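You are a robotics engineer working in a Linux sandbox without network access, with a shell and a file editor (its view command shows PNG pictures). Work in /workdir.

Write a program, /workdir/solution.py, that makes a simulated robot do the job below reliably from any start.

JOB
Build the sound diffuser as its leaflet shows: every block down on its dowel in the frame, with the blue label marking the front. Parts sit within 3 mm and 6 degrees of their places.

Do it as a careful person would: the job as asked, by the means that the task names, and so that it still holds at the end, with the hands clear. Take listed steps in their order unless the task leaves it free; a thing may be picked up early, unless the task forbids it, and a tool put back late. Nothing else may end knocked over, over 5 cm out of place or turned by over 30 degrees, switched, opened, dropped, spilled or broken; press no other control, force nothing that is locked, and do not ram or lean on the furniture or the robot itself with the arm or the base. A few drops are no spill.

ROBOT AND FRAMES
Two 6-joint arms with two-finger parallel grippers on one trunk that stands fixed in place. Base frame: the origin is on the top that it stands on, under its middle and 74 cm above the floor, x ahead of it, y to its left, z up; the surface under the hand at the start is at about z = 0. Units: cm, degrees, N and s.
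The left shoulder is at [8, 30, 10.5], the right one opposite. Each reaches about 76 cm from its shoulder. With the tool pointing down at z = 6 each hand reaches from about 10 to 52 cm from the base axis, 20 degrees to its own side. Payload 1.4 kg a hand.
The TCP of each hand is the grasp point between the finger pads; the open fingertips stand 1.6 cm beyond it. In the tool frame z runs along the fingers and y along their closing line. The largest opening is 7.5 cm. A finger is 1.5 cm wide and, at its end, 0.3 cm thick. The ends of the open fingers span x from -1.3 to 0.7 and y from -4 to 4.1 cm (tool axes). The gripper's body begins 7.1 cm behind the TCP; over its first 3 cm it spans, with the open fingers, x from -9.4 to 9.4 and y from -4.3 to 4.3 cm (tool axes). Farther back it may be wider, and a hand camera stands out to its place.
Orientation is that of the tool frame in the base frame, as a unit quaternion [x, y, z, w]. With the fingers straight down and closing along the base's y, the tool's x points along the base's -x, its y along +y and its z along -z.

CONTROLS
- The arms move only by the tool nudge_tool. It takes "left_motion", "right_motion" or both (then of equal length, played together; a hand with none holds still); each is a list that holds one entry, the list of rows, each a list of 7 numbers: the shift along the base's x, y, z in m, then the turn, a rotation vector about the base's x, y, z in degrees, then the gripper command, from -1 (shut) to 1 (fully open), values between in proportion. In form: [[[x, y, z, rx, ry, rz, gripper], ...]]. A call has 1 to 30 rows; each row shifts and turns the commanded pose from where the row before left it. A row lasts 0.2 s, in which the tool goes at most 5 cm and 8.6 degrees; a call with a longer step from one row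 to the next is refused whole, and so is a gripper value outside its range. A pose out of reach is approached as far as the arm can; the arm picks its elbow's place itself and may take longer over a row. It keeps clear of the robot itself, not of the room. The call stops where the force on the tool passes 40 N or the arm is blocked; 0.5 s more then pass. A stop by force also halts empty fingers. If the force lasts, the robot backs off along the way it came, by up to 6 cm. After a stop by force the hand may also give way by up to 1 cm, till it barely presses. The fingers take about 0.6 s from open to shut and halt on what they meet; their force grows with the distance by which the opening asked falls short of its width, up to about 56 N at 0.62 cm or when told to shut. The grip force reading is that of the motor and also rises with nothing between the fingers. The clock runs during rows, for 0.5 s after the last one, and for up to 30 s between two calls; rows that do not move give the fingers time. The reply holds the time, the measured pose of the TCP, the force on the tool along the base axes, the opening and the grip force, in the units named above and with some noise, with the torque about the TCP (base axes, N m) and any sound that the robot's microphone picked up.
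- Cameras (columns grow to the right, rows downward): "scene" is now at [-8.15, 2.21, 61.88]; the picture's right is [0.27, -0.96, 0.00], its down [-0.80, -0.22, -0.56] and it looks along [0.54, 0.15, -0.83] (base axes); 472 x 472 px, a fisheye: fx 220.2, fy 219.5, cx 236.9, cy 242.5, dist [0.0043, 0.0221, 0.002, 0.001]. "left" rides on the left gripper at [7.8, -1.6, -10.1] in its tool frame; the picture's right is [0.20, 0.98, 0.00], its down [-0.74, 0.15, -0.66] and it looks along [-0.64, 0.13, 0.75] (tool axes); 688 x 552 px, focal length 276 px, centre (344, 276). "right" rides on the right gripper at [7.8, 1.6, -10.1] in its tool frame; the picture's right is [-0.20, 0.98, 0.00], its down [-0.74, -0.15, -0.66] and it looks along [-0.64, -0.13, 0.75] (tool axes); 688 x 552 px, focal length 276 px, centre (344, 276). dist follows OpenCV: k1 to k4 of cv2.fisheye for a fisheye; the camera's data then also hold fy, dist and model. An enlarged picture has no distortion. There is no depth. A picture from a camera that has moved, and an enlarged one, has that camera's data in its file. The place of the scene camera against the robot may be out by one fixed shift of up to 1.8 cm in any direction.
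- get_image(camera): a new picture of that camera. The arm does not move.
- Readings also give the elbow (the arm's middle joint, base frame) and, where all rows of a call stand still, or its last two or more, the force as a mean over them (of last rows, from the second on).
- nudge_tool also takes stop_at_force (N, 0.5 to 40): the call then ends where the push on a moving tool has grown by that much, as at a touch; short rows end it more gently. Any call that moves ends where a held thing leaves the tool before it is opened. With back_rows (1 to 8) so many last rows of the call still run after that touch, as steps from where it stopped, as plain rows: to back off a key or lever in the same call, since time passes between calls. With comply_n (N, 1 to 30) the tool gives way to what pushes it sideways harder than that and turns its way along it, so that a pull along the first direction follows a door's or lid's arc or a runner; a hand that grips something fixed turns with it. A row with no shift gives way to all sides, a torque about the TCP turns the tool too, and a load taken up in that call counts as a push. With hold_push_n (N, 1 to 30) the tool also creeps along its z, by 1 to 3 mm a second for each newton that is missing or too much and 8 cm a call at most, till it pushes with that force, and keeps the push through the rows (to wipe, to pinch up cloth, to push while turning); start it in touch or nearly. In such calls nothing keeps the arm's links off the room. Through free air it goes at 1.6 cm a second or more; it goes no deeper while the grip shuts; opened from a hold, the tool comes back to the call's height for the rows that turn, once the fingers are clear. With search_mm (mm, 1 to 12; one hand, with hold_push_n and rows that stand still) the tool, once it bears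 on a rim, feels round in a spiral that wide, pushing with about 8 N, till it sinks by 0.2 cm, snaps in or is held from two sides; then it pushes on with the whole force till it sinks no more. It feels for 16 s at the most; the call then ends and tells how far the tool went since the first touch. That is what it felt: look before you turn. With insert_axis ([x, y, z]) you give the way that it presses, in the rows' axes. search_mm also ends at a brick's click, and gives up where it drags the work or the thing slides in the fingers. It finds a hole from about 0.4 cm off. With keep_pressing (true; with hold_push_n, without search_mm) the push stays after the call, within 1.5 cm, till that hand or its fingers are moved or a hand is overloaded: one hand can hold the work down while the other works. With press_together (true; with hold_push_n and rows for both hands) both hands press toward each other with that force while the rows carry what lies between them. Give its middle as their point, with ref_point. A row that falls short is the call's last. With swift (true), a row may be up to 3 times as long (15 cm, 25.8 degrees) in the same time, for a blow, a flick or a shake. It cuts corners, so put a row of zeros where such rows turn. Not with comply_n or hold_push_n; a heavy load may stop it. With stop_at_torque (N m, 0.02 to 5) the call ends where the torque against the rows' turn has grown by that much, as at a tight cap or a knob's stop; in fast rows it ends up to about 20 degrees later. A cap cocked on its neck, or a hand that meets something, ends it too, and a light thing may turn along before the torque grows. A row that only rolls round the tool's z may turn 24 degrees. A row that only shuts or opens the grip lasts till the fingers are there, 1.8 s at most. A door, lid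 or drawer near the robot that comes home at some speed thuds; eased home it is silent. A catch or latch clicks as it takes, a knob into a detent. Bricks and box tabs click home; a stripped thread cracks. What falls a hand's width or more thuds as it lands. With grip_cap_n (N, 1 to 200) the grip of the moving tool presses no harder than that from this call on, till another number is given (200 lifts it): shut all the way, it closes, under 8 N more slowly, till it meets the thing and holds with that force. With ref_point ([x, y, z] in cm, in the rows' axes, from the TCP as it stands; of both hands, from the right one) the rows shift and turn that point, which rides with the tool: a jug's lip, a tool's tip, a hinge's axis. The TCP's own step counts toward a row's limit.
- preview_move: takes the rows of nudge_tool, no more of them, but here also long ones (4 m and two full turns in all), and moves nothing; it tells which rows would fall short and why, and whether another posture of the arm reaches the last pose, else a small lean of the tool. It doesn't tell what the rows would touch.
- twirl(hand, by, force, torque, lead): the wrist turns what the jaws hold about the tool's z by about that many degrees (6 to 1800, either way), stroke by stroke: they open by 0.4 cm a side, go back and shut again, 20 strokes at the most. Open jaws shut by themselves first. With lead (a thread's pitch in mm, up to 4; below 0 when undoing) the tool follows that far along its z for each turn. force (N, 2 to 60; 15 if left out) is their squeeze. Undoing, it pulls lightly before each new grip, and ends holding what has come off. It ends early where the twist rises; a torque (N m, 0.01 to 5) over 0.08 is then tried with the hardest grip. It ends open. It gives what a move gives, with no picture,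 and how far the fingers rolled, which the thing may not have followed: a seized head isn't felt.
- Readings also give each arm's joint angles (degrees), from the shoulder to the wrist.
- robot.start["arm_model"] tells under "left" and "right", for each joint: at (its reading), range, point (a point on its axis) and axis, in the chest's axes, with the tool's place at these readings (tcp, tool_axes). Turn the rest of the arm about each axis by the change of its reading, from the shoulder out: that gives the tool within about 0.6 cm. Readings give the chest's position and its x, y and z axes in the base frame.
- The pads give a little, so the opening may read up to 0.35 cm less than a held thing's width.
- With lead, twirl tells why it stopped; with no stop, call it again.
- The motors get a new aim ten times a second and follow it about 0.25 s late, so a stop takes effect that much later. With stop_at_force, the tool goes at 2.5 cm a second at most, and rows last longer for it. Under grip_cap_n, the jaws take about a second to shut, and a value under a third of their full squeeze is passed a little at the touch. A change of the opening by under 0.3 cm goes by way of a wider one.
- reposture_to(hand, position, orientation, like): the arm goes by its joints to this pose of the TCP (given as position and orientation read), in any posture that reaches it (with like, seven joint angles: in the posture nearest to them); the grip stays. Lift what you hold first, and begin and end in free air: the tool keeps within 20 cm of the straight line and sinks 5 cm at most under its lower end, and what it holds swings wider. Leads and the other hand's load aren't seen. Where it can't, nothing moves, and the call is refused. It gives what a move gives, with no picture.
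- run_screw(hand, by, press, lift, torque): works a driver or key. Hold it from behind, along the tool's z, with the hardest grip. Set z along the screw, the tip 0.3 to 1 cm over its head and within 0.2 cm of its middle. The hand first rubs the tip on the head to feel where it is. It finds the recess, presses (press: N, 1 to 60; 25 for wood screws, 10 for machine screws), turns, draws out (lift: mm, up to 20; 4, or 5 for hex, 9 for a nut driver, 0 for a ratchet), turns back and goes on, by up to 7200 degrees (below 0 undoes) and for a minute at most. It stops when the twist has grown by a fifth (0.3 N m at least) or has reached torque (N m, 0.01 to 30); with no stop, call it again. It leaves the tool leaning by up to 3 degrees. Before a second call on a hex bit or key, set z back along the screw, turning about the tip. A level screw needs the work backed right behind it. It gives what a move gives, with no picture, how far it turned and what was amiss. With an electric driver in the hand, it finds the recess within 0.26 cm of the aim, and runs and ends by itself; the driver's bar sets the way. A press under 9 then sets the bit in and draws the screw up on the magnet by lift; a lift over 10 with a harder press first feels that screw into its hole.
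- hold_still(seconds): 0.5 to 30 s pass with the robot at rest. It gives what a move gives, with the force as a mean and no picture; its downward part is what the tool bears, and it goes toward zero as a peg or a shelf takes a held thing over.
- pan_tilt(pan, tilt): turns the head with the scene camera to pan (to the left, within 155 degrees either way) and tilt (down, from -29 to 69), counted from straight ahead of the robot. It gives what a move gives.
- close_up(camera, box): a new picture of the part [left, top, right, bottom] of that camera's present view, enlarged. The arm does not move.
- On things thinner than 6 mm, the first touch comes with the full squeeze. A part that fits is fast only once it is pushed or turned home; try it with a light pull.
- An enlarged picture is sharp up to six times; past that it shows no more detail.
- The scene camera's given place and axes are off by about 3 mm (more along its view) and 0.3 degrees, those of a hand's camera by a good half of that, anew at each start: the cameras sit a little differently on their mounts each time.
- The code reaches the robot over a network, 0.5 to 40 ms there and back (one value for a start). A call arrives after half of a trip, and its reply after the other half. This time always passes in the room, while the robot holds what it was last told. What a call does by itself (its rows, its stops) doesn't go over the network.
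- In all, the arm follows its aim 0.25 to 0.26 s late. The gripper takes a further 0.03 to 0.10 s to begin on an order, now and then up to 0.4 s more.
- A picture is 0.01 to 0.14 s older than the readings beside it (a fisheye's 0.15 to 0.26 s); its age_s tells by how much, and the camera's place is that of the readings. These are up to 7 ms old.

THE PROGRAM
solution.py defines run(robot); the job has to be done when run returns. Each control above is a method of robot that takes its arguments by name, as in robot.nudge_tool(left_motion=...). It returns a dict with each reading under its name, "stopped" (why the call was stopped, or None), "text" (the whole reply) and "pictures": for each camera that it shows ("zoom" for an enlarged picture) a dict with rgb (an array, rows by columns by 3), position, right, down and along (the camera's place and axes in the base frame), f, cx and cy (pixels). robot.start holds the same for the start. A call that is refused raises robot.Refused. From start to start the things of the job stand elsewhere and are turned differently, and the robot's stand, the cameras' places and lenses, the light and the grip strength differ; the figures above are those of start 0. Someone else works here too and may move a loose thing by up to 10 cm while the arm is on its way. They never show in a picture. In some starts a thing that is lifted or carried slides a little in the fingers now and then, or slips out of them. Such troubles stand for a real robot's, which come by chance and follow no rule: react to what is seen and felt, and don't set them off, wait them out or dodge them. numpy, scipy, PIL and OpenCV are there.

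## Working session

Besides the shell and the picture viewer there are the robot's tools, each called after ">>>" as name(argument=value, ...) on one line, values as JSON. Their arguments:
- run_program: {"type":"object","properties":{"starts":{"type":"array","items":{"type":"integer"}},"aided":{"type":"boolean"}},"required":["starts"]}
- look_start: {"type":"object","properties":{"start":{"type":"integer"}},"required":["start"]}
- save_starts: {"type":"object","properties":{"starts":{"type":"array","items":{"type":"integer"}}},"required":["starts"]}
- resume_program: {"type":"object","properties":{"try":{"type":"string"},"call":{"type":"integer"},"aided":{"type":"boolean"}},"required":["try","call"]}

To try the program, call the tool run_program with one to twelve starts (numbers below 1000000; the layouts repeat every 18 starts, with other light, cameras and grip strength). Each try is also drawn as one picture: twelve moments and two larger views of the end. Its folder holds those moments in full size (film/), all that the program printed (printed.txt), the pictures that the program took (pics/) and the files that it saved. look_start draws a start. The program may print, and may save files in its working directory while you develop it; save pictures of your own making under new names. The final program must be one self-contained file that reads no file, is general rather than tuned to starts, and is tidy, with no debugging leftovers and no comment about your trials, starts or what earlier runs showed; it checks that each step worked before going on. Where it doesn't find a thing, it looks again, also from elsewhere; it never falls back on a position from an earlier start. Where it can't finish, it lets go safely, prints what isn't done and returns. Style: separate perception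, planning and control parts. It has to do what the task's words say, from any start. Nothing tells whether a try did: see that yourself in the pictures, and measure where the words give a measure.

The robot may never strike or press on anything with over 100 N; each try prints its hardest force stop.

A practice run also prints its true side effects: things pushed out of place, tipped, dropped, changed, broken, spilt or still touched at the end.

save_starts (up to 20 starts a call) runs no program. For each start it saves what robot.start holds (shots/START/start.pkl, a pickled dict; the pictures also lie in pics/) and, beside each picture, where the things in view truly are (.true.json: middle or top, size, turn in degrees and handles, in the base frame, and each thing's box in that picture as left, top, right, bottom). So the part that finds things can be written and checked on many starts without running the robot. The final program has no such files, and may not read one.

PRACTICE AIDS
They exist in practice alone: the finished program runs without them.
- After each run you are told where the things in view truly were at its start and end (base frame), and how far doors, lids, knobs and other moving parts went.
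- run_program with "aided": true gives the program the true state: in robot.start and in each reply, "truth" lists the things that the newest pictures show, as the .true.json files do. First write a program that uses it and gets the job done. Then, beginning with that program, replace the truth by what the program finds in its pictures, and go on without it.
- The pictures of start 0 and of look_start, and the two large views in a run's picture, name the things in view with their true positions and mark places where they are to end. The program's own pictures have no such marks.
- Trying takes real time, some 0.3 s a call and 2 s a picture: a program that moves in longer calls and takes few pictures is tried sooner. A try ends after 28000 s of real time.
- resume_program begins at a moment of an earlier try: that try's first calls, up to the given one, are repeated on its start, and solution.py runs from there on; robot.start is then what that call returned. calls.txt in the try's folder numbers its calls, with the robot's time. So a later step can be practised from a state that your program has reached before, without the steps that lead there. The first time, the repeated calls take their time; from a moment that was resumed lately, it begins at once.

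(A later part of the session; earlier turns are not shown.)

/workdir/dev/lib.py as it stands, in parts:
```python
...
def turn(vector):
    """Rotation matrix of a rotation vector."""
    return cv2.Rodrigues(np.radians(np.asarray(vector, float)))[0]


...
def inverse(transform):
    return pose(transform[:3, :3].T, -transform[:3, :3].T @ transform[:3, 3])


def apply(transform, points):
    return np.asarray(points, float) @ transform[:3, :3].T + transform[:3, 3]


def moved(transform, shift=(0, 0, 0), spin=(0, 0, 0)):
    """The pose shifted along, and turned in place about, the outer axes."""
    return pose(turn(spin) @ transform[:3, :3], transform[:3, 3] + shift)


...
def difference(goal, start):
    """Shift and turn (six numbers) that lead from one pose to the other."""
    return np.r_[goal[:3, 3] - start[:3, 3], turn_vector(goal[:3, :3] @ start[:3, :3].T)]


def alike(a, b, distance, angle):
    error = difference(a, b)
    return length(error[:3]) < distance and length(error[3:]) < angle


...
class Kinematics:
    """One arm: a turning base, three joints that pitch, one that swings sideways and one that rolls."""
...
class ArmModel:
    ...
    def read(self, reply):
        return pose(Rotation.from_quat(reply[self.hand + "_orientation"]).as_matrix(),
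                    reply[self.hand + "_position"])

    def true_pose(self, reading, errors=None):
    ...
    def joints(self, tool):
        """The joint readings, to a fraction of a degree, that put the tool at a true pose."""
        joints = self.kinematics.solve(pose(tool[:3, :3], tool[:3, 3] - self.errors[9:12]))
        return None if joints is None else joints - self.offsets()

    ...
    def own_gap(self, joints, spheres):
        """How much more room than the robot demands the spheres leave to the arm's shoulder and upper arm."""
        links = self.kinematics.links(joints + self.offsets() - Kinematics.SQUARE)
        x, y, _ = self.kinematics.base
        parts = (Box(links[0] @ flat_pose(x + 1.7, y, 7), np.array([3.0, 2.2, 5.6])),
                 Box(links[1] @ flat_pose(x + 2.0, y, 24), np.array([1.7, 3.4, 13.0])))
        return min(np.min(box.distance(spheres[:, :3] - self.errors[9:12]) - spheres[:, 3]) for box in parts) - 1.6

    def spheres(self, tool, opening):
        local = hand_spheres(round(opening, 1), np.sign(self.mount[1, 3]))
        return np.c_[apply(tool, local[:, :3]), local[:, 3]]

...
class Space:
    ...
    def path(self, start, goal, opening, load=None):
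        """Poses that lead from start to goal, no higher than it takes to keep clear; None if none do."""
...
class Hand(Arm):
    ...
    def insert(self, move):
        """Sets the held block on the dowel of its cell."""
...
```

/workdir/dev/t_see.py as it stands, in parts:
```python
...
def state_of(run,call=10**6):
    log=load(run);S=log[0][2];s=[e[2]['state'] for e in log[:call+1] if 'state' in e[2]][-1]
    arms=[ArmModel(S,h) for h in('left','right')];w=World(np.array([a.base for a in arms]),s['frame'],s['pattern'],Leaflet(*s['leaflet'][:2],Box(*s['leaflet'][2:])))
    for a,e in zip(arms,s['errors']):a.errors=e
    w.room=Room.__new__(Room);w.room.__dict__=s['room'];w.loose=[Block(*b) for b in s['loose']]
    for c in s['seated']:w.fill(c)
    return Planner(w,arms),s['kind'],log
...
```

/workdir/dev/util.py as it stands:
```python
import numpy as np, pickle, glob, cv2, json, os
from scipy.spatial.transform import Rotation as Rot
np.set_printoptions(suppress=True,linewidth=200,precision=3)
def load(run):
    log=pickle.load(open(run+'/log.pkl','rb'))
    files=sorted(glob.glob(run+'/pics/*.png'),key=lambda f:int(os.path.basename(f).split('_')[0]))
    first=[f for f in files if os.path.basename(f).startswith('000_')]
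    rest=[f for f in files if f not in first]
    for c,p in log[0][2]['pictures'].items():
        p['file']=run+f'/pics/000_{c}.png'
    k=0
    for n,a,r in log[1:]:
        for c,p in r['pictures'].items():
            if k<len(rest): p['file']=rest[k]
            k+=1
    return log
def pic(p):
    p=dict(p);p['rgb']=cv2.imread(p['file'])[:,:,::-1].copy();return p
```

View /workdir/v/a.png

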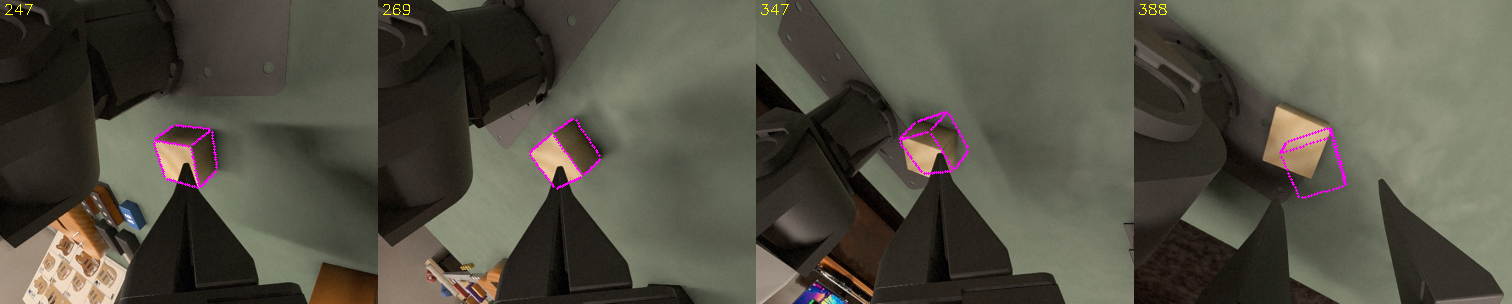

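```bash
cd /workdir; cat > /tmp/t7.py <<'E'
import sys,glob,re;sys.path.insert(0,'dev')
from t_see import *
for run in ('runs/018_start143','runs/017_start107'):
  P,_,log=state_of(run,250);a=P.arms[1];cmd=a.read(log[0][2]);hand='right';out=[]
  for i,(n,k,r) in enumerate(log):
    if n=='nudge_tool' and 'right_motion' in k:
        txt=next((v for kk,v in r.items() if 'out of reach' in kk),None);bad=[int(x) for x in re.findall(r'\d+',txt.split('(')[0])] if txt else []
        G=[]
        for m,row in enumerate(k['right_motion'][0]):
            cmd=moved(cmd,100*np.array(row[:3]),row[3:6]);tool=a.true_pose(cmd);j=a.joints(tool)
            if j is None:continue
            op=(row[6]+1)*3.75;sp=a.spheres(tool,op);g=a.own_gap(j,sp)
            if m+1 in bad:
                gs=[a.own_gap(j,s[None]) for s in sp];kk=np.argmin(gs)
                print(i,m+1,'of',len(k['right_motion'][0]),j.round(),'op',round(op,1),'gap',round(g,2),'before',np.round(G[-3:],2),apply(inverse(tool),sp[kk,:3]),turn([0,0,-j[0]])@(sp[kk,:3]-a.base),txt[-30:],'end',difference(a.read(r),cmd)[:3]);break
            G.append(g)
        if G and min(G)<.6:out.append((i,round(float(min(G)),2)))
        if txt or r['stopped']:cmd=a.read(r)
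        elif np.abs(np.array(r['right_joint angles'])[Kinematics.JOINTS]-a.parked).max()<5 and not alike(cmd,a.read(r),1.5,4):cmd=a.read(r)
  print(out)
E
python3 /tmp/t7.py; grep -l 'would fall short' runs/*/dev.txt; grep -l preview dev/*.py
```

```text
282 1 of 3 [-73. -16. 134.  74.  83.  25.] op 6.0 gap 0.36 before [] [ 0.7  -3.3   1.55] [6.9  0.72 6.09] ort by 0.5 cm and 1.0 degrees) end [ 0.14 -0.21  0.58]
291 1 of 3 [-73. -16. 134.  74.  83.  25.] op 6.0 gap 0.36 before [] [ 0.7  -3.3   1.55] [6.9  0.72 6.09] ort by 0.5 cm and 1.0 degrees) end [-0.14 -0.13  0.56]
300 1 of 3 [-73. -16. 134.  74.  83.  25.] op 6.0 gap 0.36 before [] [ 0.7  -3.3   1.55] [6.9  0.72 6.09] ort by 0.7 cm and 1.0 degrees) end [ 0.21 -0.4   0.59]
309 2 of 5 [-87. -13. 133.  77.  89.  33.] op 0.0 gap 1.26 before [2.11] [ 0.7  -0.3   1.55] [7.78 2.21 6.32] ort by 0.5 cm and 1.0 degrees) end [ 0.08 -0.06  0.52]
318 6 of 9 [-90.  -4. 131.  84.  95.  76.] op 0.0 gap 1.29 before [4.5  3.44 2.19] [ 0.7  -0.3   1.55] [7.73 2.97 6.02] ort by 1.0 cm and 4.0 degrees) end [ 0.28 -0.79  0.77]
327 2 of 5 [-87. -13. 133.  77.  89.  33.] op 0.0 gap 1.26 before [2.11] [ 0.7  -0.3   1.55] [7.78 2.21 6.32] ort by 0.4 cm and 1.0 degrees) end [ 0.05 -0.09  0.37]
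337 6 of 9 [-90.  -4. 131.  84.  95.  76.] op 0.0 gap 1.28 before [4.48 3.43 2.18] [ 0.7  -0.3   1.55] [7.72 2.97 6.02] ort by 1.2 cm and 4.0 degrees) end [-0.01 -1.1   0.71]
364 2 of 5 [-85.   2. 129.  85.  73. -62.] op 0.0 gap 1.14 before [2.02] [0.7  0.3  1.55] [7.68 0.72 5.87] ort by 1.1 cm and 4.0 degrees) end [ 0.23 -1.12  0.56]
366 1 of 1 [-85.  -1. 127.  86.  71. -61.] op 4.7 gap 0.22 before [] [0.7  2.65 1.55] [6.72 2.54 8.33] ort by 0.9 cm and 3.0 degrees) end [-0.06  0.73  0.58]
405 5 of 7 [-111.   -1.  132.   84.   73.  -63.] op 0.0 gap -0.11 before [2.52 1.24 0.34] [0.7  0.3  1.55] [6.43 0.77 5.56] ort by 0.5 cm and 2.0 degrees) end [-0.07 -0.81  1.06]
407 1 of 1 [-112.   -4.  130.   86.   70.  -60.] op 4.7 gap -0.91 before [] [0.7  2.65 1.55] [5.43 2.82 8.4 ] ort by 0.6 cm and 3.0 degrees) end [0.24 0.55 0.47]
431 9 of 20 [-40.   0. 140.  73.  86. -73.] op 0.0 gap 0.24 before [0.08 0.1  0.16] [-0.1   0.3   1.55] [ 6.56 -3.14  1.49] ort by 0.3 cm and 0.0 degrees) end [ 0.52  0.67 -0.08]
435 1 of 30 [-38.  -4. 135.  81.  84. -70.] op 4.7 gap -1.83 before [] [-0.1   2.65  1.55] [ 4.74 -1.7   5.86] ort by 0.5 cm and 2.0 degrees) end [-0.05  0.15 -0.35]
463 9 of 12 [-123.   -3.  130.   84.   95.   76.] op 0.0 gap 1.32 before [4.58 3.5  2.23] [ 0.7  -0.3   1.55] [7.77 2.93 5.98] ort by 0.8 cm and 3.0 degrees) end [-0.42 -0.66  0.68]
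478 9 of 18 [-55.  -1. 139.  68. 111.  59.] op 0.0 gap 0.68 before [0.78 0.71 0.68] [ 0.7  -0.3   1.55] [ 7.15 -2.86  1.35] ort by 0.4 cm and 0.0 degrees) end [0.45 0.44 0.03]
488 6 of 8 [-125.  -23.  138.   70.   86.   29.] op 6.0 gap 0.15 before [1.54 0.74 0.33] [ 1.  -5.4 -4.6] [ 7.02 -1.72 11.29] ort by 0.8 cm and 1.0 degrees) end [-0.07 -0.19  1.02]
515 1 of 4 [-57. -13. 133.  82. 108.  70.] op 0.0 gap 0.79 before [] [ 0.7  -0.3   1.55] [ 7.35 -1.39  5.99] ort by 0.8 cm and 3.0 degrees) end [-0.12 -0.72  0.54]
524 1 of 4 [-51.  -5. 132.  84.  83. -68.] op 0.0 gap 0.66 before [] [0.7  0.3  1.55] [ 7.18 -2.68  5.97] ort by 0.7 cm and 3.0 degrees) end [ 0.71 -0.89  0.4 ]
533 13 of 15 [-139.   -2.  131.   84.   96.   76.] op 0.0 gap 0.65 before [3.27 2.   1.1 ] [ 0.7  -0.3   1.55] [7.12 2.75 5.75] ort by 0.4 cm and 1.0 degrees) end [-0.18 -0.4   0.39]
[(246, 0.55), (248, 0.47), (249, 0.47), (252, -0.02), (253, 0.25), (254, 0.44), (270, 0.56), (271, 0.56), (274, -0.09), (275, 0.03), (276, 0.43), (283, 0.44), (284, 0.43), (292, 0.27), (293, 0.29), (310, 0.26), (311, 0.31), (319, 0.15), (320, 0.14), (321, 0.56), (328, 0.31), (329, 0.33), (338, 0.41), (339, 0.41), (367, -0.12), (372, 0.08), (373, 0.08), (375, 0.0), (376, 0.0), (377, 0.13), (378, 0.15), (379, -0.32), (380, -0.32), (381, -0.19), (387, 0.52), (389, 0.27), (390, 0.24), (391, 0.36), (405, 0.34), (406, -0.95), (408, -1.01), (416, 0.32), (417, 0.32), (418, -1.47), (419, -1.22), (420, -1.22), (421, -0.71), (427, 0.35), (429, 0.07), (430, 0.07), (431, 0.02), (432, -1.97), (433, -2.4), (434, -2.4), (436, -2.34), (437, -2.38), (438, -2.38), (439, -1.97), (447, 0.32), (448, 0.47), (464, 0.12), (465, -0.41), (466, -0.26), (479, -0.26), (480, -0.21), (481, -0.21), (482, 0.26), (488, 0.33), (489, 0.09), (490, 0.16), (491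, 0.41), (497, 0.57), (499, 0.41), (500, 0.6), (516, -0.35), (517, -0.37), (518, -0.07), (525, -0.15), (526, -0.18), (527, 0.19), (534, -0.82), (535, -1.03), (536, -0.68)]
324 3 of 6 [ 58.  -5. 130.  75.  82.  19.] op 6.0 gap 1.37 before [2.44 1.82] [  8.5    1.75 -11.  ] [ 7.69  5.84 20.65] ort by 0.8 cm and 2.0 degrees) end [0.05 0.13 0.55]
347 1 of 4 [ 54. -23. 136.  71.  85.  31.] op 6.0 gap 0.3 before [] [ 1.  -5.4 -4.6] [ 7.16 -1.41 12.01] ort by 0.6 cm and 0.0 degrees) end [0.13 0.2  0.45]
[(271, 0.51), (272, 0.51), (273, 0.53), (274, -0.29), (275, -0.16), (276, 0.55), (287, 0.17), (289, -0.16), (290, -0.16), (291, -0.11), (292, -0.11), (293, -0.5), (294, 0.46), (348, 0.27), (349, 0.3), (350, 0.5)]
runs/012_start20/dev.txt
dev/exp2.py
```

```bash
cd /workdir; cat dev/exp2.py; grep -c . runs/012_start20/dev.txt; tail -1 runs/012_start20/dev.txt; python3 - <<'E'
import sys;sys.path.insert(0,'dev')
from util import *
log=load('runs/012_start20')
for e in log[11:14]:print(e[0],e[2]['text'][:400])
E
```

```text
AIM=[0.5,0.5,0.3,1,1,3]
class Job:
    def __init__(self,robot):
        self.robot=robot;self.head=Head(robot);self.arms={h:Arm(robot,h) for h in('left','right')};self.world=World()
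        self.planner=Planner(self.world,[a.model for a in self.arms.values()])
    def survey(self):
        w=self.world
        for a in self.arms.values():a.follow([a.model.tool(q) for q in np.linspace(a.joints,PARKED,30)],rest=0)
        self.head.face(15);v=self.head.look();w.frame=self.head.level(v,find_frame(v,w))
        w.leaflet=find_leaflet(v);w.pattern=pattern_from(read_leaflet(v,w.leaflet,[]));w.room=Room(v,[])
        find_blocks(v,w,lambda c:(w.room.distances(c)[0]>2)&(w.leaflet.box.distance(c)>1)&(c[:,0]>4)&(np.linalg.norm(c-w.frame[:3,3],axis=1)<55))
        w.room=Room(v,w.assembly()+w.loose_boxes());dev('blocks',len(w.loose),w.frame[:3,3],yaw_of(w.frame))
    def travel(self,a,goal,block=None,load=None,rest=2):
        a.follow(self.planner.space(a.model,block).path(a.tool,goal,max(a.opening,a.grip),load)+[goal],rest=rest)
    def park(self,a):self.travel(a,a.model.tool(PARKED),rest=0)
    def calibrate(self,a):
        w=self.world;a.grip=6
        for i,T in enumerate(self.planner.viewpoints(a.model)):
            self.travel(a,T);v=a.look()
            f=fit_pose(v,frame_shape(w.seated),w.frame,[1,1,.6,2.5,2.5,2.5] if i==0 else [.5,.5,.4,1.5,1.5,1.5],w.loose_boxes(),pivot=pose(position=v.eye))
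            cam=w.frame@inverse(f.pose)@v.pose;dev('cal',a.hand,round(f.support,2),difference(cam,v.pose))
            if f.support>.55:a.model.learn(a.reading,cam)
        dev('errors',a.model.errors);self.park(a)
    def pick(self,a,m):
        w=self.world;a.grip=m.opening;b=m.block
        self.travel(a,raised(b.pose@m.grasp,APPROACH))
        others=w.assembly()+w.loose_boxes(b)
        seen,q=judge_block(a.look(),b.kind,b.pose,AIM,others);dev('aim',round(q,2),difference(seen.pose,b.pose))
        a.follow([raised(seen.pose@m.grasp,2.2),seen.pose@m.grasp],pace=.35);a.settle_at(seen.pose@m.grasp)
        s2,q=judge_block(a.look(seen.pose[:3,3]),b.kind,seen.pose,[.2,.2,.2,1,1,1],others);dev('at',round(q,2),difference(s2.pose,seen.pose),difference(s2.pose@m.grasp,a.tool))
        a.settle_at(s2.pose@m.grasp);a.set_fingers(0);dev('closed',a.opening)
        a.shift([0,0,APPROACH],pace=.5,rest=0)
    def measure(self,a,m,zoom=True,search=False):
        w=self.world;b=m.block;h=HEIGHTS[b.kind]
        v=a.look(apply(a.tool@self.held,[0,0,-h/4]) if zoom else None)
        blk=a.tool@self.held
        f=fit_pose(v,block_shape(b.kind),blk,[.3,.15,.3,1,4,1],[Box(self.seen@x.pose,x.half) for x in frame_boxes()+list(w.seated.values())],pivot=a.tool@flat_pose(*PAD),search=search)
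        blk=f.pose;dh=difference(inverse(a.tool)@blk,self.held);self.held=inverse(a.tool)@blk
        g=fit_pose(v,frame_shape(w.seated),self.seen,[.3,.3,.2,.6,.6,1] if search else [.15,.15,.1,.4,.4,.4],w.loose_boxes(b)+[block_box(b.kind,blk)],pivot=pose(position=m.target[:3,3]))
        dg=difference(g.pose,self.seen);self.seen=g.pose
        goal=self.seen@inverse(w.frame)@m.target@flat_pose(0,0,-h/2);foot=blk@flat_pose(0,0,-h/2)
        e=difference(goal,foot);self.foot=foot[:3,3]
        dev('  e',e,'sup',round(f.support,2),round(g.support,2),g.count,'dh',dh,'dg',dg,'F',a.force,'cmd',difference(a.command,a.reading)[:3])
        return e
    def place(self,a,m):
        w=self.world;b=m.block;self.held=inverse(m.grasp);self.seen=w.frame
        top=surrounding_top(w,m.cell)-FLOOR
        self.travel(a,raised(m.target@m.grasp,top+HOVER),b,block_box(b.kind,self.held))
        e=self.measure(a,m,False,True)
        self.insert(a,m,e,top)
        a.set_fingers(RELEASE_OPENING);e=self.measure(a,m)
        a.shift([0,0,4],pace=.5,rest=0)
        w.loose.remove(b);w.seated[m.cell]=block_box(b.kind,seat(m.cell,b.kind))
    def insert(self,a,m,e,top):
        for i in range(8):
            k=1 if i==0 else .7
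            a.shift(k*(e[:3]+[0,0,top+.25]),k*e[3:],about=self.foot);e=self.measure(a,m)
            if length(e[:2])<.05 and length(e[3:])<1:break
        dev(' down')
        for i in range(12):
            d=min(.6 if i==0 else 1.,-e[2]+.2);z=e[2]
            a.shift([.5*e[0],.5*e[1],-d],.3*e[3:],about=self.foot,pace=.1);e=self.measure(a,m)
            if e[2]>-.1 or difference(a.command,a.reading)[2]<-1:break
def main(robot):
    j=Job(robot);j.survey();a=j.arms['left'];M=a.model
    j.travel(a,tool_pose([30,30,13],0,10))
    rng=np.random.default_rng(1);out=[]
    while len(out)<160:
        r=rng.uniform(7,14);h=rng.uniform(-50,50)
        T=tool_pose([6+r*np.cos(np.radians(h)),30+r*np.sin(np.radians(h)),rng.uniform(2.5,12)],h+rng.uniform(-130,130),rng.uniform(-30,20))
        if M.margin(T)<2:continue
        q=M.joints(T);hs=M.spheres(T,6);sh,el,*_=M.skeleton(q)
        g=[np.min(b.distance(hs[:,:3])-hs[:,3]) for b in (box_along(sh,el,3.2),M.pedestal())]
        if not -3<min(g)<2.5:continue
        P=[a.command]+[M.tool(x) for x in np.linspace(a.joints,q,8)[1:]]
        rows=[np.r_[difference(b,c)/[100,100,100,1,1,1],.6].tolist() for c,b in zip(P,P[1:])]
        out.append((T,q,g,robot.preview_move(left_motion=[rows])['text']))
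    pickle.dump(out,open('prev.pkl','wb'))
    j.calibrate(a)
    m=cheapest([x for b in j.world.loose if b.kind==BLACK for x in j.planner.direct_moves(b,{M:j.planner.fittings(M,BLACK),j.arms['right'].model:{}})])
    j.pick(a,m);a.shift([0,0,-2]);c=a.command
    r=robot.nudge_tool(left_motion=[[[0,0,-.002,0,0,0,-1]]*20],stop_at_force=8);a.note(r);dev(r['text'],difference(a.reading,c))
    r=robot.nudge_tool(left_motion=[[[0,0,.005,0,0,0,-1]]*6+[[0,0,-.002,0,0,0,-1]]*5+[[0,0,0,0,0,0,-1]]*2]);a.note(r);dev(difference(a.reading,c))
    a.command=a.reading;back=a.tool
    j.travel(a,tool_pose([35,22,24],-30,60),m.block)
    for q in ([-15,0,95,-10,30,0],[-15,0,95,-60,40,0],[-15,0,95,-80,90,0]):
        a.follow([M.tool(x) for x in np.linspace(a.joints,q,30)]);robot.get_image(camera='scene');j.head.look(Box(a.tool,np.ones(3)*6).corners(),tile=2)
run=harness(main)
208
191 real time 69 cpu 10
nudge_tool t: 23.4
left_position: [30.07, 29.98, 12.98]
left_orientation: [-0.002, 0.996, -0.001, 0.093]
left_wrist_force: [0.0, -0.5, 1.3]
left_mean force: [0.48, -0.8, 1.23]
left_moment: [-0.01, -0.01, 0.01]
left_opening: 7.51
left_grip_force: 0.1
left_joint angles: [0.0, -7.2, 0.0, 109.3, 67.2, 89.9, 0.2]
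left_elbow: [4.7, 30.01, 36.7]
right_position: [27.38, -24.37, 53.15]
right_orientation: [-0.075, 0.5
preview_move left hand would fall short: row 6, 7 (row 6: the arm would meet the robot's body; short by 2.2 cm and 24.0 degrees; no clear posture reaches the last pose from here)
preview_move every row is in reach
```

```bash
cd /workdir; ls; wc -l src/*.py; ls runs | tail -30
```

```text
build.sh
dev
pics
runs
shots
solution.py
src
start0
tile.py
v
   139 src/a_base.py
   199 src/b_kit.py
   218 src/c_kin.py
   716 src/d_see.py
   462 src/e_plan.py
   147 src/f_ctl.py
   269 src/g_hand.py
   243 src/h_job.py
  2393 total
016_start31
016_start35
016_start36
016_start5
016_start6
016_start9
017_start102
017_start103
017_start105
017_start107
017_start108
017_start109
017_start110
017_start112
017_start115
017_start116
017_start118
017_start120
018_start111
018_start113
018_start114
018_start117
018_start119
018_start122
018_start125
018_start128
018_start133
018_start138
018_start143
018_start156
```

```bash
cd /workdir; cat src/a_*.py src/b_*.py src/c_*.py
```

```text
"""Builds the sound diffuser: twenty blocks go onto the dowels of the frame, as the leaflet shows."""
import itertools
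from dataclasses import dataclass, field, replace
from functools import cached_property, lru_cache

import cv2
import numpy as np
from scipy.spatial.transform import Rotation


# ======================================================================================
# Geometry (centimetres and degrees)
# ======================================================================================

def turn(vector):
    """Rotation matrix of a rotation vector."""
    return cv2.Rodrigues(np.radians(np.asarray(vector, float)))[0]


def turn_vector(matrix):
    return Rotation.from_matrix(matrix[:3, :3]).as_rotvec(degrees=True)


def pose(rotation=None, position=(0, 0, 0)):
    result = np.eye(4)
    if rotation is not None:
        result[:3, :3] = rotation
    result[:3, 3] = position
    return result


def flat_pose(x, y, z=0.0, yaw=0.0):
    return pose(turn([0, 0, yaw]), [x, y, z])


def inverse(transform):
    return pose(transform[:3, :3].T, -transform[:3, :3].T @ transform[:3, 3])


def apply(transform, points):
    return np.asarray(points, float) @ transform[:3, :3].T + transform[:3, 3]


def moved(transform, shift=(0, 0, 0), spin=(0, 0, 0)):
    """The pose shifted along, and turned in place about, the outer axes."""
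    return pose(turn(spin) @ transform[:3, :3], transform[:3, 3] + shift)


def raised(transform, height):
    return pose(transform[:3, :3], transform[:3, 3] + [0, 0, height])


def difference(goal, start):
    """Shift and turn (six numbers) that lead from one pose to the other."""
    return np.r_[goal[:3, 3] - start[:3, 3], turn_vector(goal[:3, :3] @ start[:3, :3].T)]


def alike(a, b, distance, angle):
    error = difference(a, b)
    return length(error[:3]) < distance and length(error[3:]) < angle


def yaw_of(transform):
    return np.degrees(np.arctan2(transform[1, 0], transform[0, 0]))


def lean_of(transform):
    """Angle between the pose's z axis and the vertical."""
    return np.degrees(np.arccos(np.clip(transform[2, 2], -1, 1)))


def wrap(angle, period=360.0):
    return (angle + period / 2) % period - period / 2


def unit(vectors):
    return vectors / (np.linalg.norm(vectors, axis=-1, keepdims=True) + 1e-12)


def length(vector):
    return float(np.linalg.norm(vector))


def axes_along(direction):
    """Some rotation whose z axis has this direction."""
    along = unit(direction)
    side = unit(np.cross(along, [0.01, 0.0, 1.0]))
    return np.c_[side, np.cross(along, side), along]


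SQUARE_CORNERS = np.array([[1.0, 1.0], [-1.0, 1.0], [-1.0, -1.0], [1.0, -1.0]])
CORNER_SIGNS = np.array(list(itertools.product((-1, 1), repeat=3)), float)
BOX_EDGES = np.array([(a, a | bit) for a in range(8) for bit in (1, 2, 4) if not a & bit])


def face_points(fractions):
    """Points on the faces of the cube from -1 to 1, with the faces' normals."""
    pairs = np.array(list(itertools.product(fractions, repeat=2)))
    points, normals = ([np.roll(np.c_[np.full(len(pairs), side), flat], axis, axis=1)
                        for axis in range(3) for side in (-1.0, 1.0)] for flat in (pairs, 0 * pairs))
    return np.vstack(points), np.vstack(normals)


@dataclass
class Box:
    """A cuboid, given by the pose of its middle and its half sizes."""
    pose: np.ndarray
    half: np.ndarray

    def corners(self):
        return apply(self.pose, CORNER_SIGNS * self.half)

    def surface(self, count=4):
        """Points spread over the faces, up to their edges."""
        return apply(self.pose, face_points(np.linspace(-1, 1, count))[0] * self.half)

    def distance(self, points):
        """Signed distance of points from the surface."""
        beyond = np.abs((points - self.pose[:3, 3]) @ self.pose[:3, :3]) - self.half
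        return np.linalg.norm(np.maximum(beyond, 0), axis=-1) + np.minimum(beyond.max(axis=-1), 0)

    def entry(self, eye, rays, grow=0.0):
        """At what multiple of its length each ray enters the box (infinity if never), and across which axis."""
        start = (eye - self.pose[:3, 3]) @ self.pose[:3, :3]
        rays = rays @ self.pose[:3, :3] + 1e-12
        a, b = (-self.half - grow - start) / rays, (self.half + grow - start) / rays
        near = np.minimum(a, b)
        enter, leave = near.max(axis=-1), np.maximum(a, b).min(axis=-1)
        return np.where((enter < leave) & (leave > 0), enter, np.inf), near.argmax(axis=-1)

    def hides(self, eye, points, grow=-0.01):
        """Which of the points lie behind the box as seen from the eye."""
        return self.entry(eye, points - eye, grow)[0] < 1

    def gap(self, others):
        """The least distance from the other boxes; below zero where they overlap."""
        points = self.surface(7)
        near = [box for box in others if box.distance(self.pose[:3, 3]) < length(self.half) + 5]
        return min([5.0] + [min(box.distance(points).min(), self.distance(box.corners()).min()) for box in near])

# ======================================================================================
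# Model of the kit. The frame's own axes: x along its rows, y from the label to the back.
# ======================================================================================

CREAM, ORANGE, RED, BLACK, GREEN, BLUE, WHITE, OTHER = range(8)
KINDS = (CREAM, ORANGE, RED, BLACK)     # in the order of the leaflet's steps
NAMES = ("cream", "orange", "red", "black")
HEIGHTS = (2.8, 4.8, 6.8, 8.8)
WIDTH, ROUNDING = 3.8, 0.1
COLUMNS, ROWS, PITCH = 5, 4, 3.85
CELLS = list(itertools.product(range(COLUMNS), range(ROWS)))
OUTER, INNER = np.array([11.075, 9.55]), np.array([9.675, 7.75])
FLOOR, RIM, DOWEL_TOP, DOWEL_RADIUS = 1.2, 2.2, 2.5, 0.39
LABEL, LABEL_HALF = np.array([0, -(OUTER[1] + INNER[1]) / 2, RIM]), 3.5
EDGE_SPACING = 0.25
SEARCH_RADIUS = 60.0    # no block is looked for farther than this from the frame


def cell_centre(cell):
    return (np.array(cell) - [(COLUMNS - 1) / 2, (ROWS - 1) / 2]) * PITCH


def seat(cell, kind):
    """Pose in the frame of a block that is down on its dowel."""
    return flat_pose(*cell_centre(cell), FLOOR + HEIGHTS[kind] / 2)


def block_box(kind, where):
    return Box(where, np.array([WIDTH, WIDTH, HEIGHTS[kind]]) / 2)


def frame_boxes():
    middle, thick = (OUTER + INNER) / 2, (OUTER - INNER) / 2
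    boxes = [Box(flat_pose(0, 0, FLOOR / 2), np.r_[OUTER, FLOOR / 2])]
    for side in (-1, 1):
        boxes.append(Box(flat_pose(side * middle[0], 0, RIM / 2), np.array([thick[0], OUTER[1], RIM / 2])))
        boxes.append(Box(flat_pose(0, side * middle[1], RIM / 2), np.array([OUTER[0], thick[1], RIM / 2])))
    return boxes


@dataclass
class Shape:
    """Points on the edges of a thing, and its solid parts."""
    points: np.ndarray
    tangents: np.ndarray
    faces: np.ndarray       # normals of the two faces that meet in a rounded edge; zeros for a sharp one
    boxes: list

    @staticmethod
    def of(edges, boxes):
        samples = []
        for a, b, faces in edges:
            count = max(1, round(length(b - a) / EDGE_SPACING) - 1)
            samples.append((np.linspace(a, b, count + 2)[1:-1], [unit(b - a)] * count, [faces] * count))
        return Shape(*(np.concatenate(part) for part in zip(*samples)), boxes)

    def seen_from(self, eye):
        """Where the edge points appear to an eye (in the shape's axes), and which of them it sees."""
        visible = np.ones(len(self.points), bool)
        for box in self.boxes:
            visible[visible] = ~box.hides(eye, self.points[visible])
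        facing = (self.faces * (eye - self.points)[:, None]).sum(axis=2, keepdims=True)
        shares = np.where((facing > 0).all(axis=1, keepdims=True), 1, np.abs(facing[:, ::-1]))
        return self.points + ROUNDING * (unit((self.faces * shares).sum(axis=1)) - self.faces.sum(axis=1)), visible


def rounded_edges(box):
    sides = CORNER_SIGNS[BOX_EDGES].mean(axis=1)
    return [(a, b, (box.pose[:3, :3] * side).T[side != 0]) for (a, b), side in zip(box.corners()[BOX_EDGES], sides)]


def ring_edges(outline, height):
    ring = np.c_[outline, np.full(len(outline), height)]
    return [(a, b, np.zeros((2, 3))) for a, b in zip(ring, np.roll(ring, 1, axis=0))]


@lru_cache(maxsize=None)
def block_shape(kind):
    box = block_box(kind, np.eye(4))
    return Shape.of(rounded_edges(box), [box])


def frame_shape(seated):
    """The frame with the blocks (a box for each filled cell) that sit in it."""
    edges = []
    for half, height in ((OUTER, RIM), (INNER, RIM), (INNER, FLOOR)):
        edges += ring_edges(half * SQUARE_CORNERS, height)
    angles = np.radians(np.arange(0, 360, 30))
    circle = DOWEL_RADIUS * np.c_[np.cos(angles), np.sin(angles)]
    for cell in CELLS:
        edges += rounded_edges(seated[cell]) if cell in seated else ring_edges(cell_centre(cell) + circle,
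                                                                              DOWEL_TOP - 0.12)
    return Shape.of(edges, frame_boxes() + list(seated.values()))


@dataclass(eq=False)
class Block:
    """A block's z axis runs from the end with the hole to the other end."""
    kind: int
    pose: np.ndarray
    ends_known: bool = True     # False while the hole might as well be at the other end

    @property
    def box(self):
        return block_box(self.kind, self.pose)

    @property
    def middle(self):
        return self.pose[:3, 3]

    @property
    def upright(self):
        return lean_of(self.pose) < 12

    @property
    def on_table(self):
        """Whether it rests on the table with one of its faces."""
        return np.sort(self.box.corners()[:, 2])[3] < 0.6

    def is_at(self, where):
        return length(where[:3, 3] - self.middle) < 0.8

    def settled(self):
        """The block flat on the table with the face that is lowest."""
        axis = self.pose[:3, np.abs(self.pose[2, :3]).argmax()]
        tip = np.cross(axis * np.sign(axis[2]), [0, 0, 1])
        rotation = turn(unit(tip) * np.degrees(np.arcsin(length(tip)))) @ self.pose[:3, :3]
        return replace(self, pose=pose(rotation, [*self.middle[:2], np.abs(rotation[2]) @ self.box.half]))

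    def reversed(self):
        return replace(self, pose=self.pose @ pose(turn([180, 0, 0])))


@dataclass
class Leaflet:
    panel: np.ndarray       # pose of its drawing of the diffuser from above
    scale: float            # of that drawing
    box: Box


@dataclass
class World:
    """What is known of the table."""
    bases: np.ndarray                               # of the arms
    frame: np.ndarray = None
    pattern: dict = None                            # cell: kind of block
    leaflet: Leaflet = None
    room: "Room" = None
    loose: list = field(default_factory=list)
    seated: dict = field(default_factory=dict)      # cell: box in the frame's axes
    confirmed: set = field(default_factory=set)     # cells whose block the head has clearly seen in place

    def assembly(self):
        return [Box(self.frame @ box.pose, box.half) for box in frame_boxes() + list(self.seated.values())]

    def dowels(self):
        return [Box(self.frame @ flat_pose(*cell_centre(cell)), np.array([0.33, 0.33, DOWEL_TOP]))
                for cell in CELLS if cell not in self.seated]

    def boxes(self, without=None):
        """The frame and the blocks in it and around it, but for the given one."""
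        return [box for box in self.assembly() + self.loose_boxes() if not without or not without.is_at(box.pose)]

    def seated_blocks(self):
        return [Block(self.pattern[cell], self.frame @ box.pose) for cell, box in self.seated.items()]

    def loose_boxes(self):
        return [block.box for block in self.loose]

    def remove(self, block):
        self.loose = [other for other in self.loose if not block.is_at(other.pose)]
        self.seated = {cell: box for cell, box in self.seated.items() if not block.is_at(self.frame @ box.pose)}
        self.confirmed = self.confirmed & set(self.seated)

    def on_frame(self, block):
        return bool((np.abs(apply(inverse(self.frame), block.box.surface())[:, :2]) < INNER + 0.8).all(axis=1).any())

    def in_work_area(self, points):
        return ((self.room.distances(points)[0] > 1.5) & (self.leaflet.box.distance(points) > 0.5) & (points[:, 0] > 0)
                & (np.linalg.norm(points - self.frame[:3, 3], axis=1) < SEARCH_RADIUS))

    def has_room_for(self, block):
        return block.box.gap(self.boxes()) > -0.4 and all(
            length(block.middle - box.pose[:3, 3]) > 2 for box in self.boxes()[len(frame_boxes()):])

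    def fill(self, cell):
        self.seated[cell] = block_box(self.pattern[cell], seat(cell, self.pattern[cell]))

    def open_cells(self, kind):
        return [cell for cell in CELLS if self.pattern[cell] == kind and cell not in self.seated]

    def missing(self, kind):
        kinds = [self.pattern[cell] for cell in self.seated] + [block.kind for block in self.loose]
        return len(CELLS) // len(KINDS) - kinds.count(kind)

    def lacking(self):
        """The kind of each block whose place isn't known."""
        return [kind for kind in KINDS for _ in range(self.missing(kind))]

# ======================================================================================
# Model of the robot
# ======================================================================================

TOOL_DOWN = np.diag([-1.0, 1.0, -1.0])
FULL_OPENING = 7.5
FINGER_TIP = np.array([0.35, 0.0, 1.6])
# Outline of a finger in the tool's x and z, with its thickness there.
FINGER_FRONT = np.array([[0.7, 1.55, 0.3], [0.8, -1.8, 0.95], [1.0, -4.6, 2.4], [1.0, -6.6, 2.4]])
FINGER_BACK = np.array([[-0.1, 1.55, 0.3], [-3.3, -1.8, 0.95], [-7.6, -4.6, 2.4], [-9.4, -5.0, 2.4]])
GRIPPER_BODY = Box(flat_pose(-4.3, 0, -7.6), np.array([5.1, 4.5, 1.2]))


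def tool_pose(position, heading, tilt):
    """Fingers down, then swung out by tilt towards the heading."""
    return pose(turn([0, 0, heading]) @ turn([0, -tilt, 0]) @ TOOL_DOWN, position)


def finger_corners(opening, side):
    outline = np.vstack([FINGER_FRONT, FINGER_BACK])
    return np.vstack([np.c_[outline[:, 0], side * (opening / 2 + part * outline[:, 2]), outline[:, 1]]
                      for part in (0, 1)])


class Kinematics:
    """One arm: a turning base, three joints that pitch, one that swings sideways and one that rolls."""
    JOINTS = [0, 1, 3, 4, 5, 6]
    SQUARE = np.array([0.0, 0.0, 90.0, 90.0, 90.0, 0.0])    # here all axes lie along the base's

    def __init__(self, start, hand):
        model = start["arm_model"][hand]
        chest = pose(np.array(start["chest axes"]).T, start["chest position"])
        self.range = np.array(model["range"])[self.JOINTS]
        self.points = apply(chest, model["point"])[self.JOINTS]
        self.axes = unit(np.array(model["axis"])[self.JOINTS] @ chest[:3, :3].T)
        tool = chest @ pose(Rotation.from_matrix(np.array(model["tool_axes"]).T).as_matrix(), model["tcp"])
        links = self.links(self.SQUARE - np.array(model["at"])[self.JOINTS])
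        self.points = np.array([apply(link, point) for link, point in zip(links, self.points)])
        self.axes = np.round([link[:3, :3] @ axis for link, axis in zip(links, self.axes)])
        self.tool = links[-1] @ tool
        self.wrist = np.r_[self.points[5, :2], self.points[4, 2]]
        self.base = self.points[0]

    def links(self, angles):
        chain, result = np.eye(4), []
        for angle, point, axis in zip(angles, self.points, self.axes):
            rotation = turn(axis * angle)
            chain = chain @ pose(rotation, point - rotation @ point)
            result.append(chain)
        return result

    def forward(self, joints):
        return self.links(joints - self.SQUARE)[-1] @ self.tool

    def skeleton(self, joints):
        """Shoulder, elbow, end of the forearm, wrist motor and wrist."""
        links = self.links(joints - self.SQUARE)
        motor = self.wrist + [5.5, 0, 0]
        return np.array([self.points[1], apply(links[1], self.points[2]), apply(links[2], self.points[3]),
                         apply(links[3], motor), apply(links[3], self.wrist)])

    def solve(self, tool):
        """Joint angles for a tool pose, whatever their ranges; None if the arm is too short."""
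        motion = tool @ inverse(self.tool)
        wrist = apply(motion, self.wrist) - self.base
        heading = np.arctan2(wrist[1], wrist[0])
        m = turn([0, 0, -np.degrees(heading)]) @ motion[:3, :3]
        pitch, roll = np.arctan2(m[0, 2], m[2, 2]), np.arctan2(m[1, 0], m[1, 1])
        swing = -np.arcsin(np.clip(m[1, 2], -1, 1))
        # In the arm's plane a point is the complex number height + i * reach.
        shoulder, elbow, end, middle = (complex(p[2], p[0]) for p in
                                        np.vstack([self.points[1:4], self.wrist]) - self.base)
        upper, fore = elbow - shoulder, end - elbow
        span = complex(wrist[2], np.hypot(*wrist[:2])) - (middle - end) * np.exp(1j * pitch) - shoulder
        cosine = (abs(span) ** 2 - abs(upper) ** 2 - abs(fore) ** 2) / (2 * abs(upper) * abs(fore))
        if abs(cosine) > 1:
            return None
        bend = np.arccos(cosine) - np.angle(fore / upper)
        lift = np.angle(span / (upper + fore * np.exp(1j * bend)))
        angles = np.degrees([heading, lift, bend, pitch - lift - bend, swing, roll])
        return self.SQUARE + angles * self.axes.sum(axis=1)

    def margin(self, joints):
        """How far the joints are from the nearest end of a range, or from a stretched elbow."""
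        if joints is None:
            return -90.0
        return min(np.min(joints - self.range[:, 0]), np.min(self.range[:, 1] - joints), (joints[2] - 28) / 3)


def spheres_along(a, b, radius, spacing):
    count = int(length(np.subtract(b, a)) / spacing) + 2
    return np.c_[np.linspace(a, b, count), np.full(count, radius)]


def box_along(a, b, radius):
    return Box(pose(axes_along(b - a), (a + b) / 2), np.array([0, 0, length(b - a) / 2]) + radius)


@lru_cache(maxsize=None)
def hand_spheres(opening, camera_side):
    """Spheres (x, y, z, radius) in the tool's axes that cover the hand, with more margin away from the tips."""
    parts = []
    for level in (0, 0.25, 0.5, 0.75, 1, 1.33, 1.67, 2, 3):
        front, back = (np.array([np.interp(level, range(4), column) for column in edge.T])
                       for edge in (FINGER_FRONT, FINGER_BACK))
        for side, thickness in itertools.product((-1, 1), (0, front[2])):
            y = side * (opening / 2 + thickness)
            parts.append(spheres_along([front[0], y, front[1]], [back[0], y, back[1]], 0.25 + 0.15 * level, 1.3))
    for y, z in itertools.product(np.linspace(-4.3, 4.3, 7), (-6.6, -8.5)):
        parts.append(spheres_along([-9.3, y, z], [0.7, y, z], 0.9, 1.6))
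    camera = [8.5, 1.75 * camera_side, -11.0]
    parts += [[[*camera, 2.4]], spheres_along([-2, 0, -12.2], camera, 1.4, 1.5),
              spheres_along([-4.4, 0, -11], [-4.4, 0, -17], 4.0, 3)]
    return np.vstack(parts)


class ArmModel:
    """An arm's shape, and where its tool truly is for a reading, as learnt from the hand's camera."""
    # Unknowns: six joint offsets, sag of three joints, shift of the arm's base, shift of the camera.
    SPREAD = np.array([1.2, 1.2, 1.2, 1.5, 1.5, 1.5, 0.5, 0.5, 0.5, 0.8, 0.8, 0.2, 0.12, 0.12, 0.12])
    NOISE = np.array([0.15, 0.15, 0.12, 0.35, 0.35, 0.35])

    def __init__(self, start, hand):
        self.hand, self.kinematics = hand, Kinematics(start, hand)
        self.mount = inverse(self.read(start)) @ camera_pose(start["pictures"][hand])
        self.errors, self.doubt = np.zeros(len(self.SPREAD)), np.diag(self.SPREAD ** 2)

    def read(self, reply):
        return pose(Rotation.from_quat(reply[self.hand + "_orientation"]).as_matrix(),
                    reply[self.hand + "_position"])

    def true_pose(self, reading, errors=None):
        errors = self.errors if errors is None else errors
        joints = self.kinematics.solve(reading)
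        if joints is None:
            return moved(reading, errors[9:12])
        reach = np.linalg.norm((self.kinematics.skeleton(joints) - self.kinematics.base)[:, :2], axis=1)
        joints = joints + errors[:6]
        joints[1:4] += errors[6:9] * (reach[4] - reach[:3]) / [30, 25, 7]
        return moved(self.kinematics.forward(joints), errors[9:12])

    def reading_for(self, tool):
        reading = tool
        for _ in range(3):
            error = difference(tool, self.true_pose(reading))
            reading = moved(reading, error[:3], error[3:])
        return reading

    def camera(self, reading, errors=None):
        errors = self.errors if errors is None else errors
        return self.true_pose(reading, errors) @ moved(self.mount, errors[12:])

    def learn(self, reading, camera):
        """Takes in where the camera truly was at this reading (a Kalman filter's step)."""
        expected = self.camera(reading)
        slopes = np.array([difference(self.camera(reading, self.errors + step), expected)
                           for step in 0.01 * np.eye(len(self.errors))]).T / 0.01
        gain = self.doubt @ slopes.T @ np.linalg.inv(slopes @ self.doubt @ slopes.T + np.diag(self.NOISE ** 2))
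        self.errors = self.errors + gain @ difference(camera, expected)
        self.doubt = self.doubt - gain @ slopes @ self.doubt

    def joints(self, tool):
        """The joint readings, to a fraction of a degree, that put the tool at a true pose."""
        joints = self.kinematics.solve(pose(tool[:3, :3], tool[:3, 3] - self.errors[9:12]))
        return None if joints is None else joints - self.offsets()

    def tool(self, joints):
        return moved(self.kinematics.forward(joints + self.offsets()), self.errors[9:12])

    def skeleton(self, joints):
        return self.kinematics.skeleton(joints + self.offsets()) + self.errors[9:12]

    def offsets(self):
        return self.errors[:6] + np.r_[0, self.errors[6:8], 0, 0, 0]

    def margin(self, tool):
        return self.kinematics.margin(self.joints(tool))

    @property
    def base(self):
        return np.r_[self.kinematics.base[:2] + self.errors[9:11], 0]

    def heading_to(self, point):
        return np.degrees(np.arctan2(point[1] - self.base[1], point[0] - self.base[0]))

    def pedestal(self):
        return Box(flat_pose(*self.base[:2], 6.5), np.array([4.0, 4.0, 6.5]))

    @property
    def parked(self):
        """Joint angles at which the arm is folded up, out of the head's view of the table."""
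        return np.array([15.0 * np.sign(self.base[1]), -45.0, 94.0, 5.0, 90.0, 0.0])

    def eye(self, tool):
        return apply(tool, self.mount[:3, 3])

    def own_gap(self, joints, spheres):
        """How much more room than the robot demands the spheres leave to the arm's shoulder and upper arm."""
        links = self.kinematics.links(joints + self.offsets() - Kinematics.SQUARE)
        x, y, _ = self.kinematics.base
        parts = (Box(links[0] @ flat_pose(x + 1.7, y, 7), np.array([3.0, 2.2, 5.6])),
                 Box(links[1] @ flat_pose(x + 2.0, y, 24), np.array([1.7, 3.4, 13.0])))
        return min(np.min(box.distance(spheres[:, :3] - self.errors[9:12]) - spheres[:, 3]) for box in parts) - 1.6

    def spheres(self, tool, opening):
        local = hand_spheres(round(opening, 1), np.sign(self.mount[1, 3]))
        return np.c_[apply(tool, local[:, :3]), local[:, 3]]

    def boxes(self, joints):
        """The whole arm, roughly."""
        shoulder, elbow, end, motor, wrist = self.skeleton(joints)
        tool, offset = self.tool(joints), 5 * unit(elbow - shoulder)
        return [self.pedestal(), Box(flat_pose(*self.base), np.array([4.3, 10.8, 0.3])),
                box_along(shoulder, elbow, 3.6), box_along(elbow + offset, end, 4.2),
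                box_along(motor, wrist, 4.0), Box(tool @ flat_pose(-4.3, 0, -7), np.array([5.5, 6.5, 9.0])),
                Box(tool @ flat_pose(5, self.mount[1, 3], -11.3), np.array([5.8, 2.2, 2.2]))]
```

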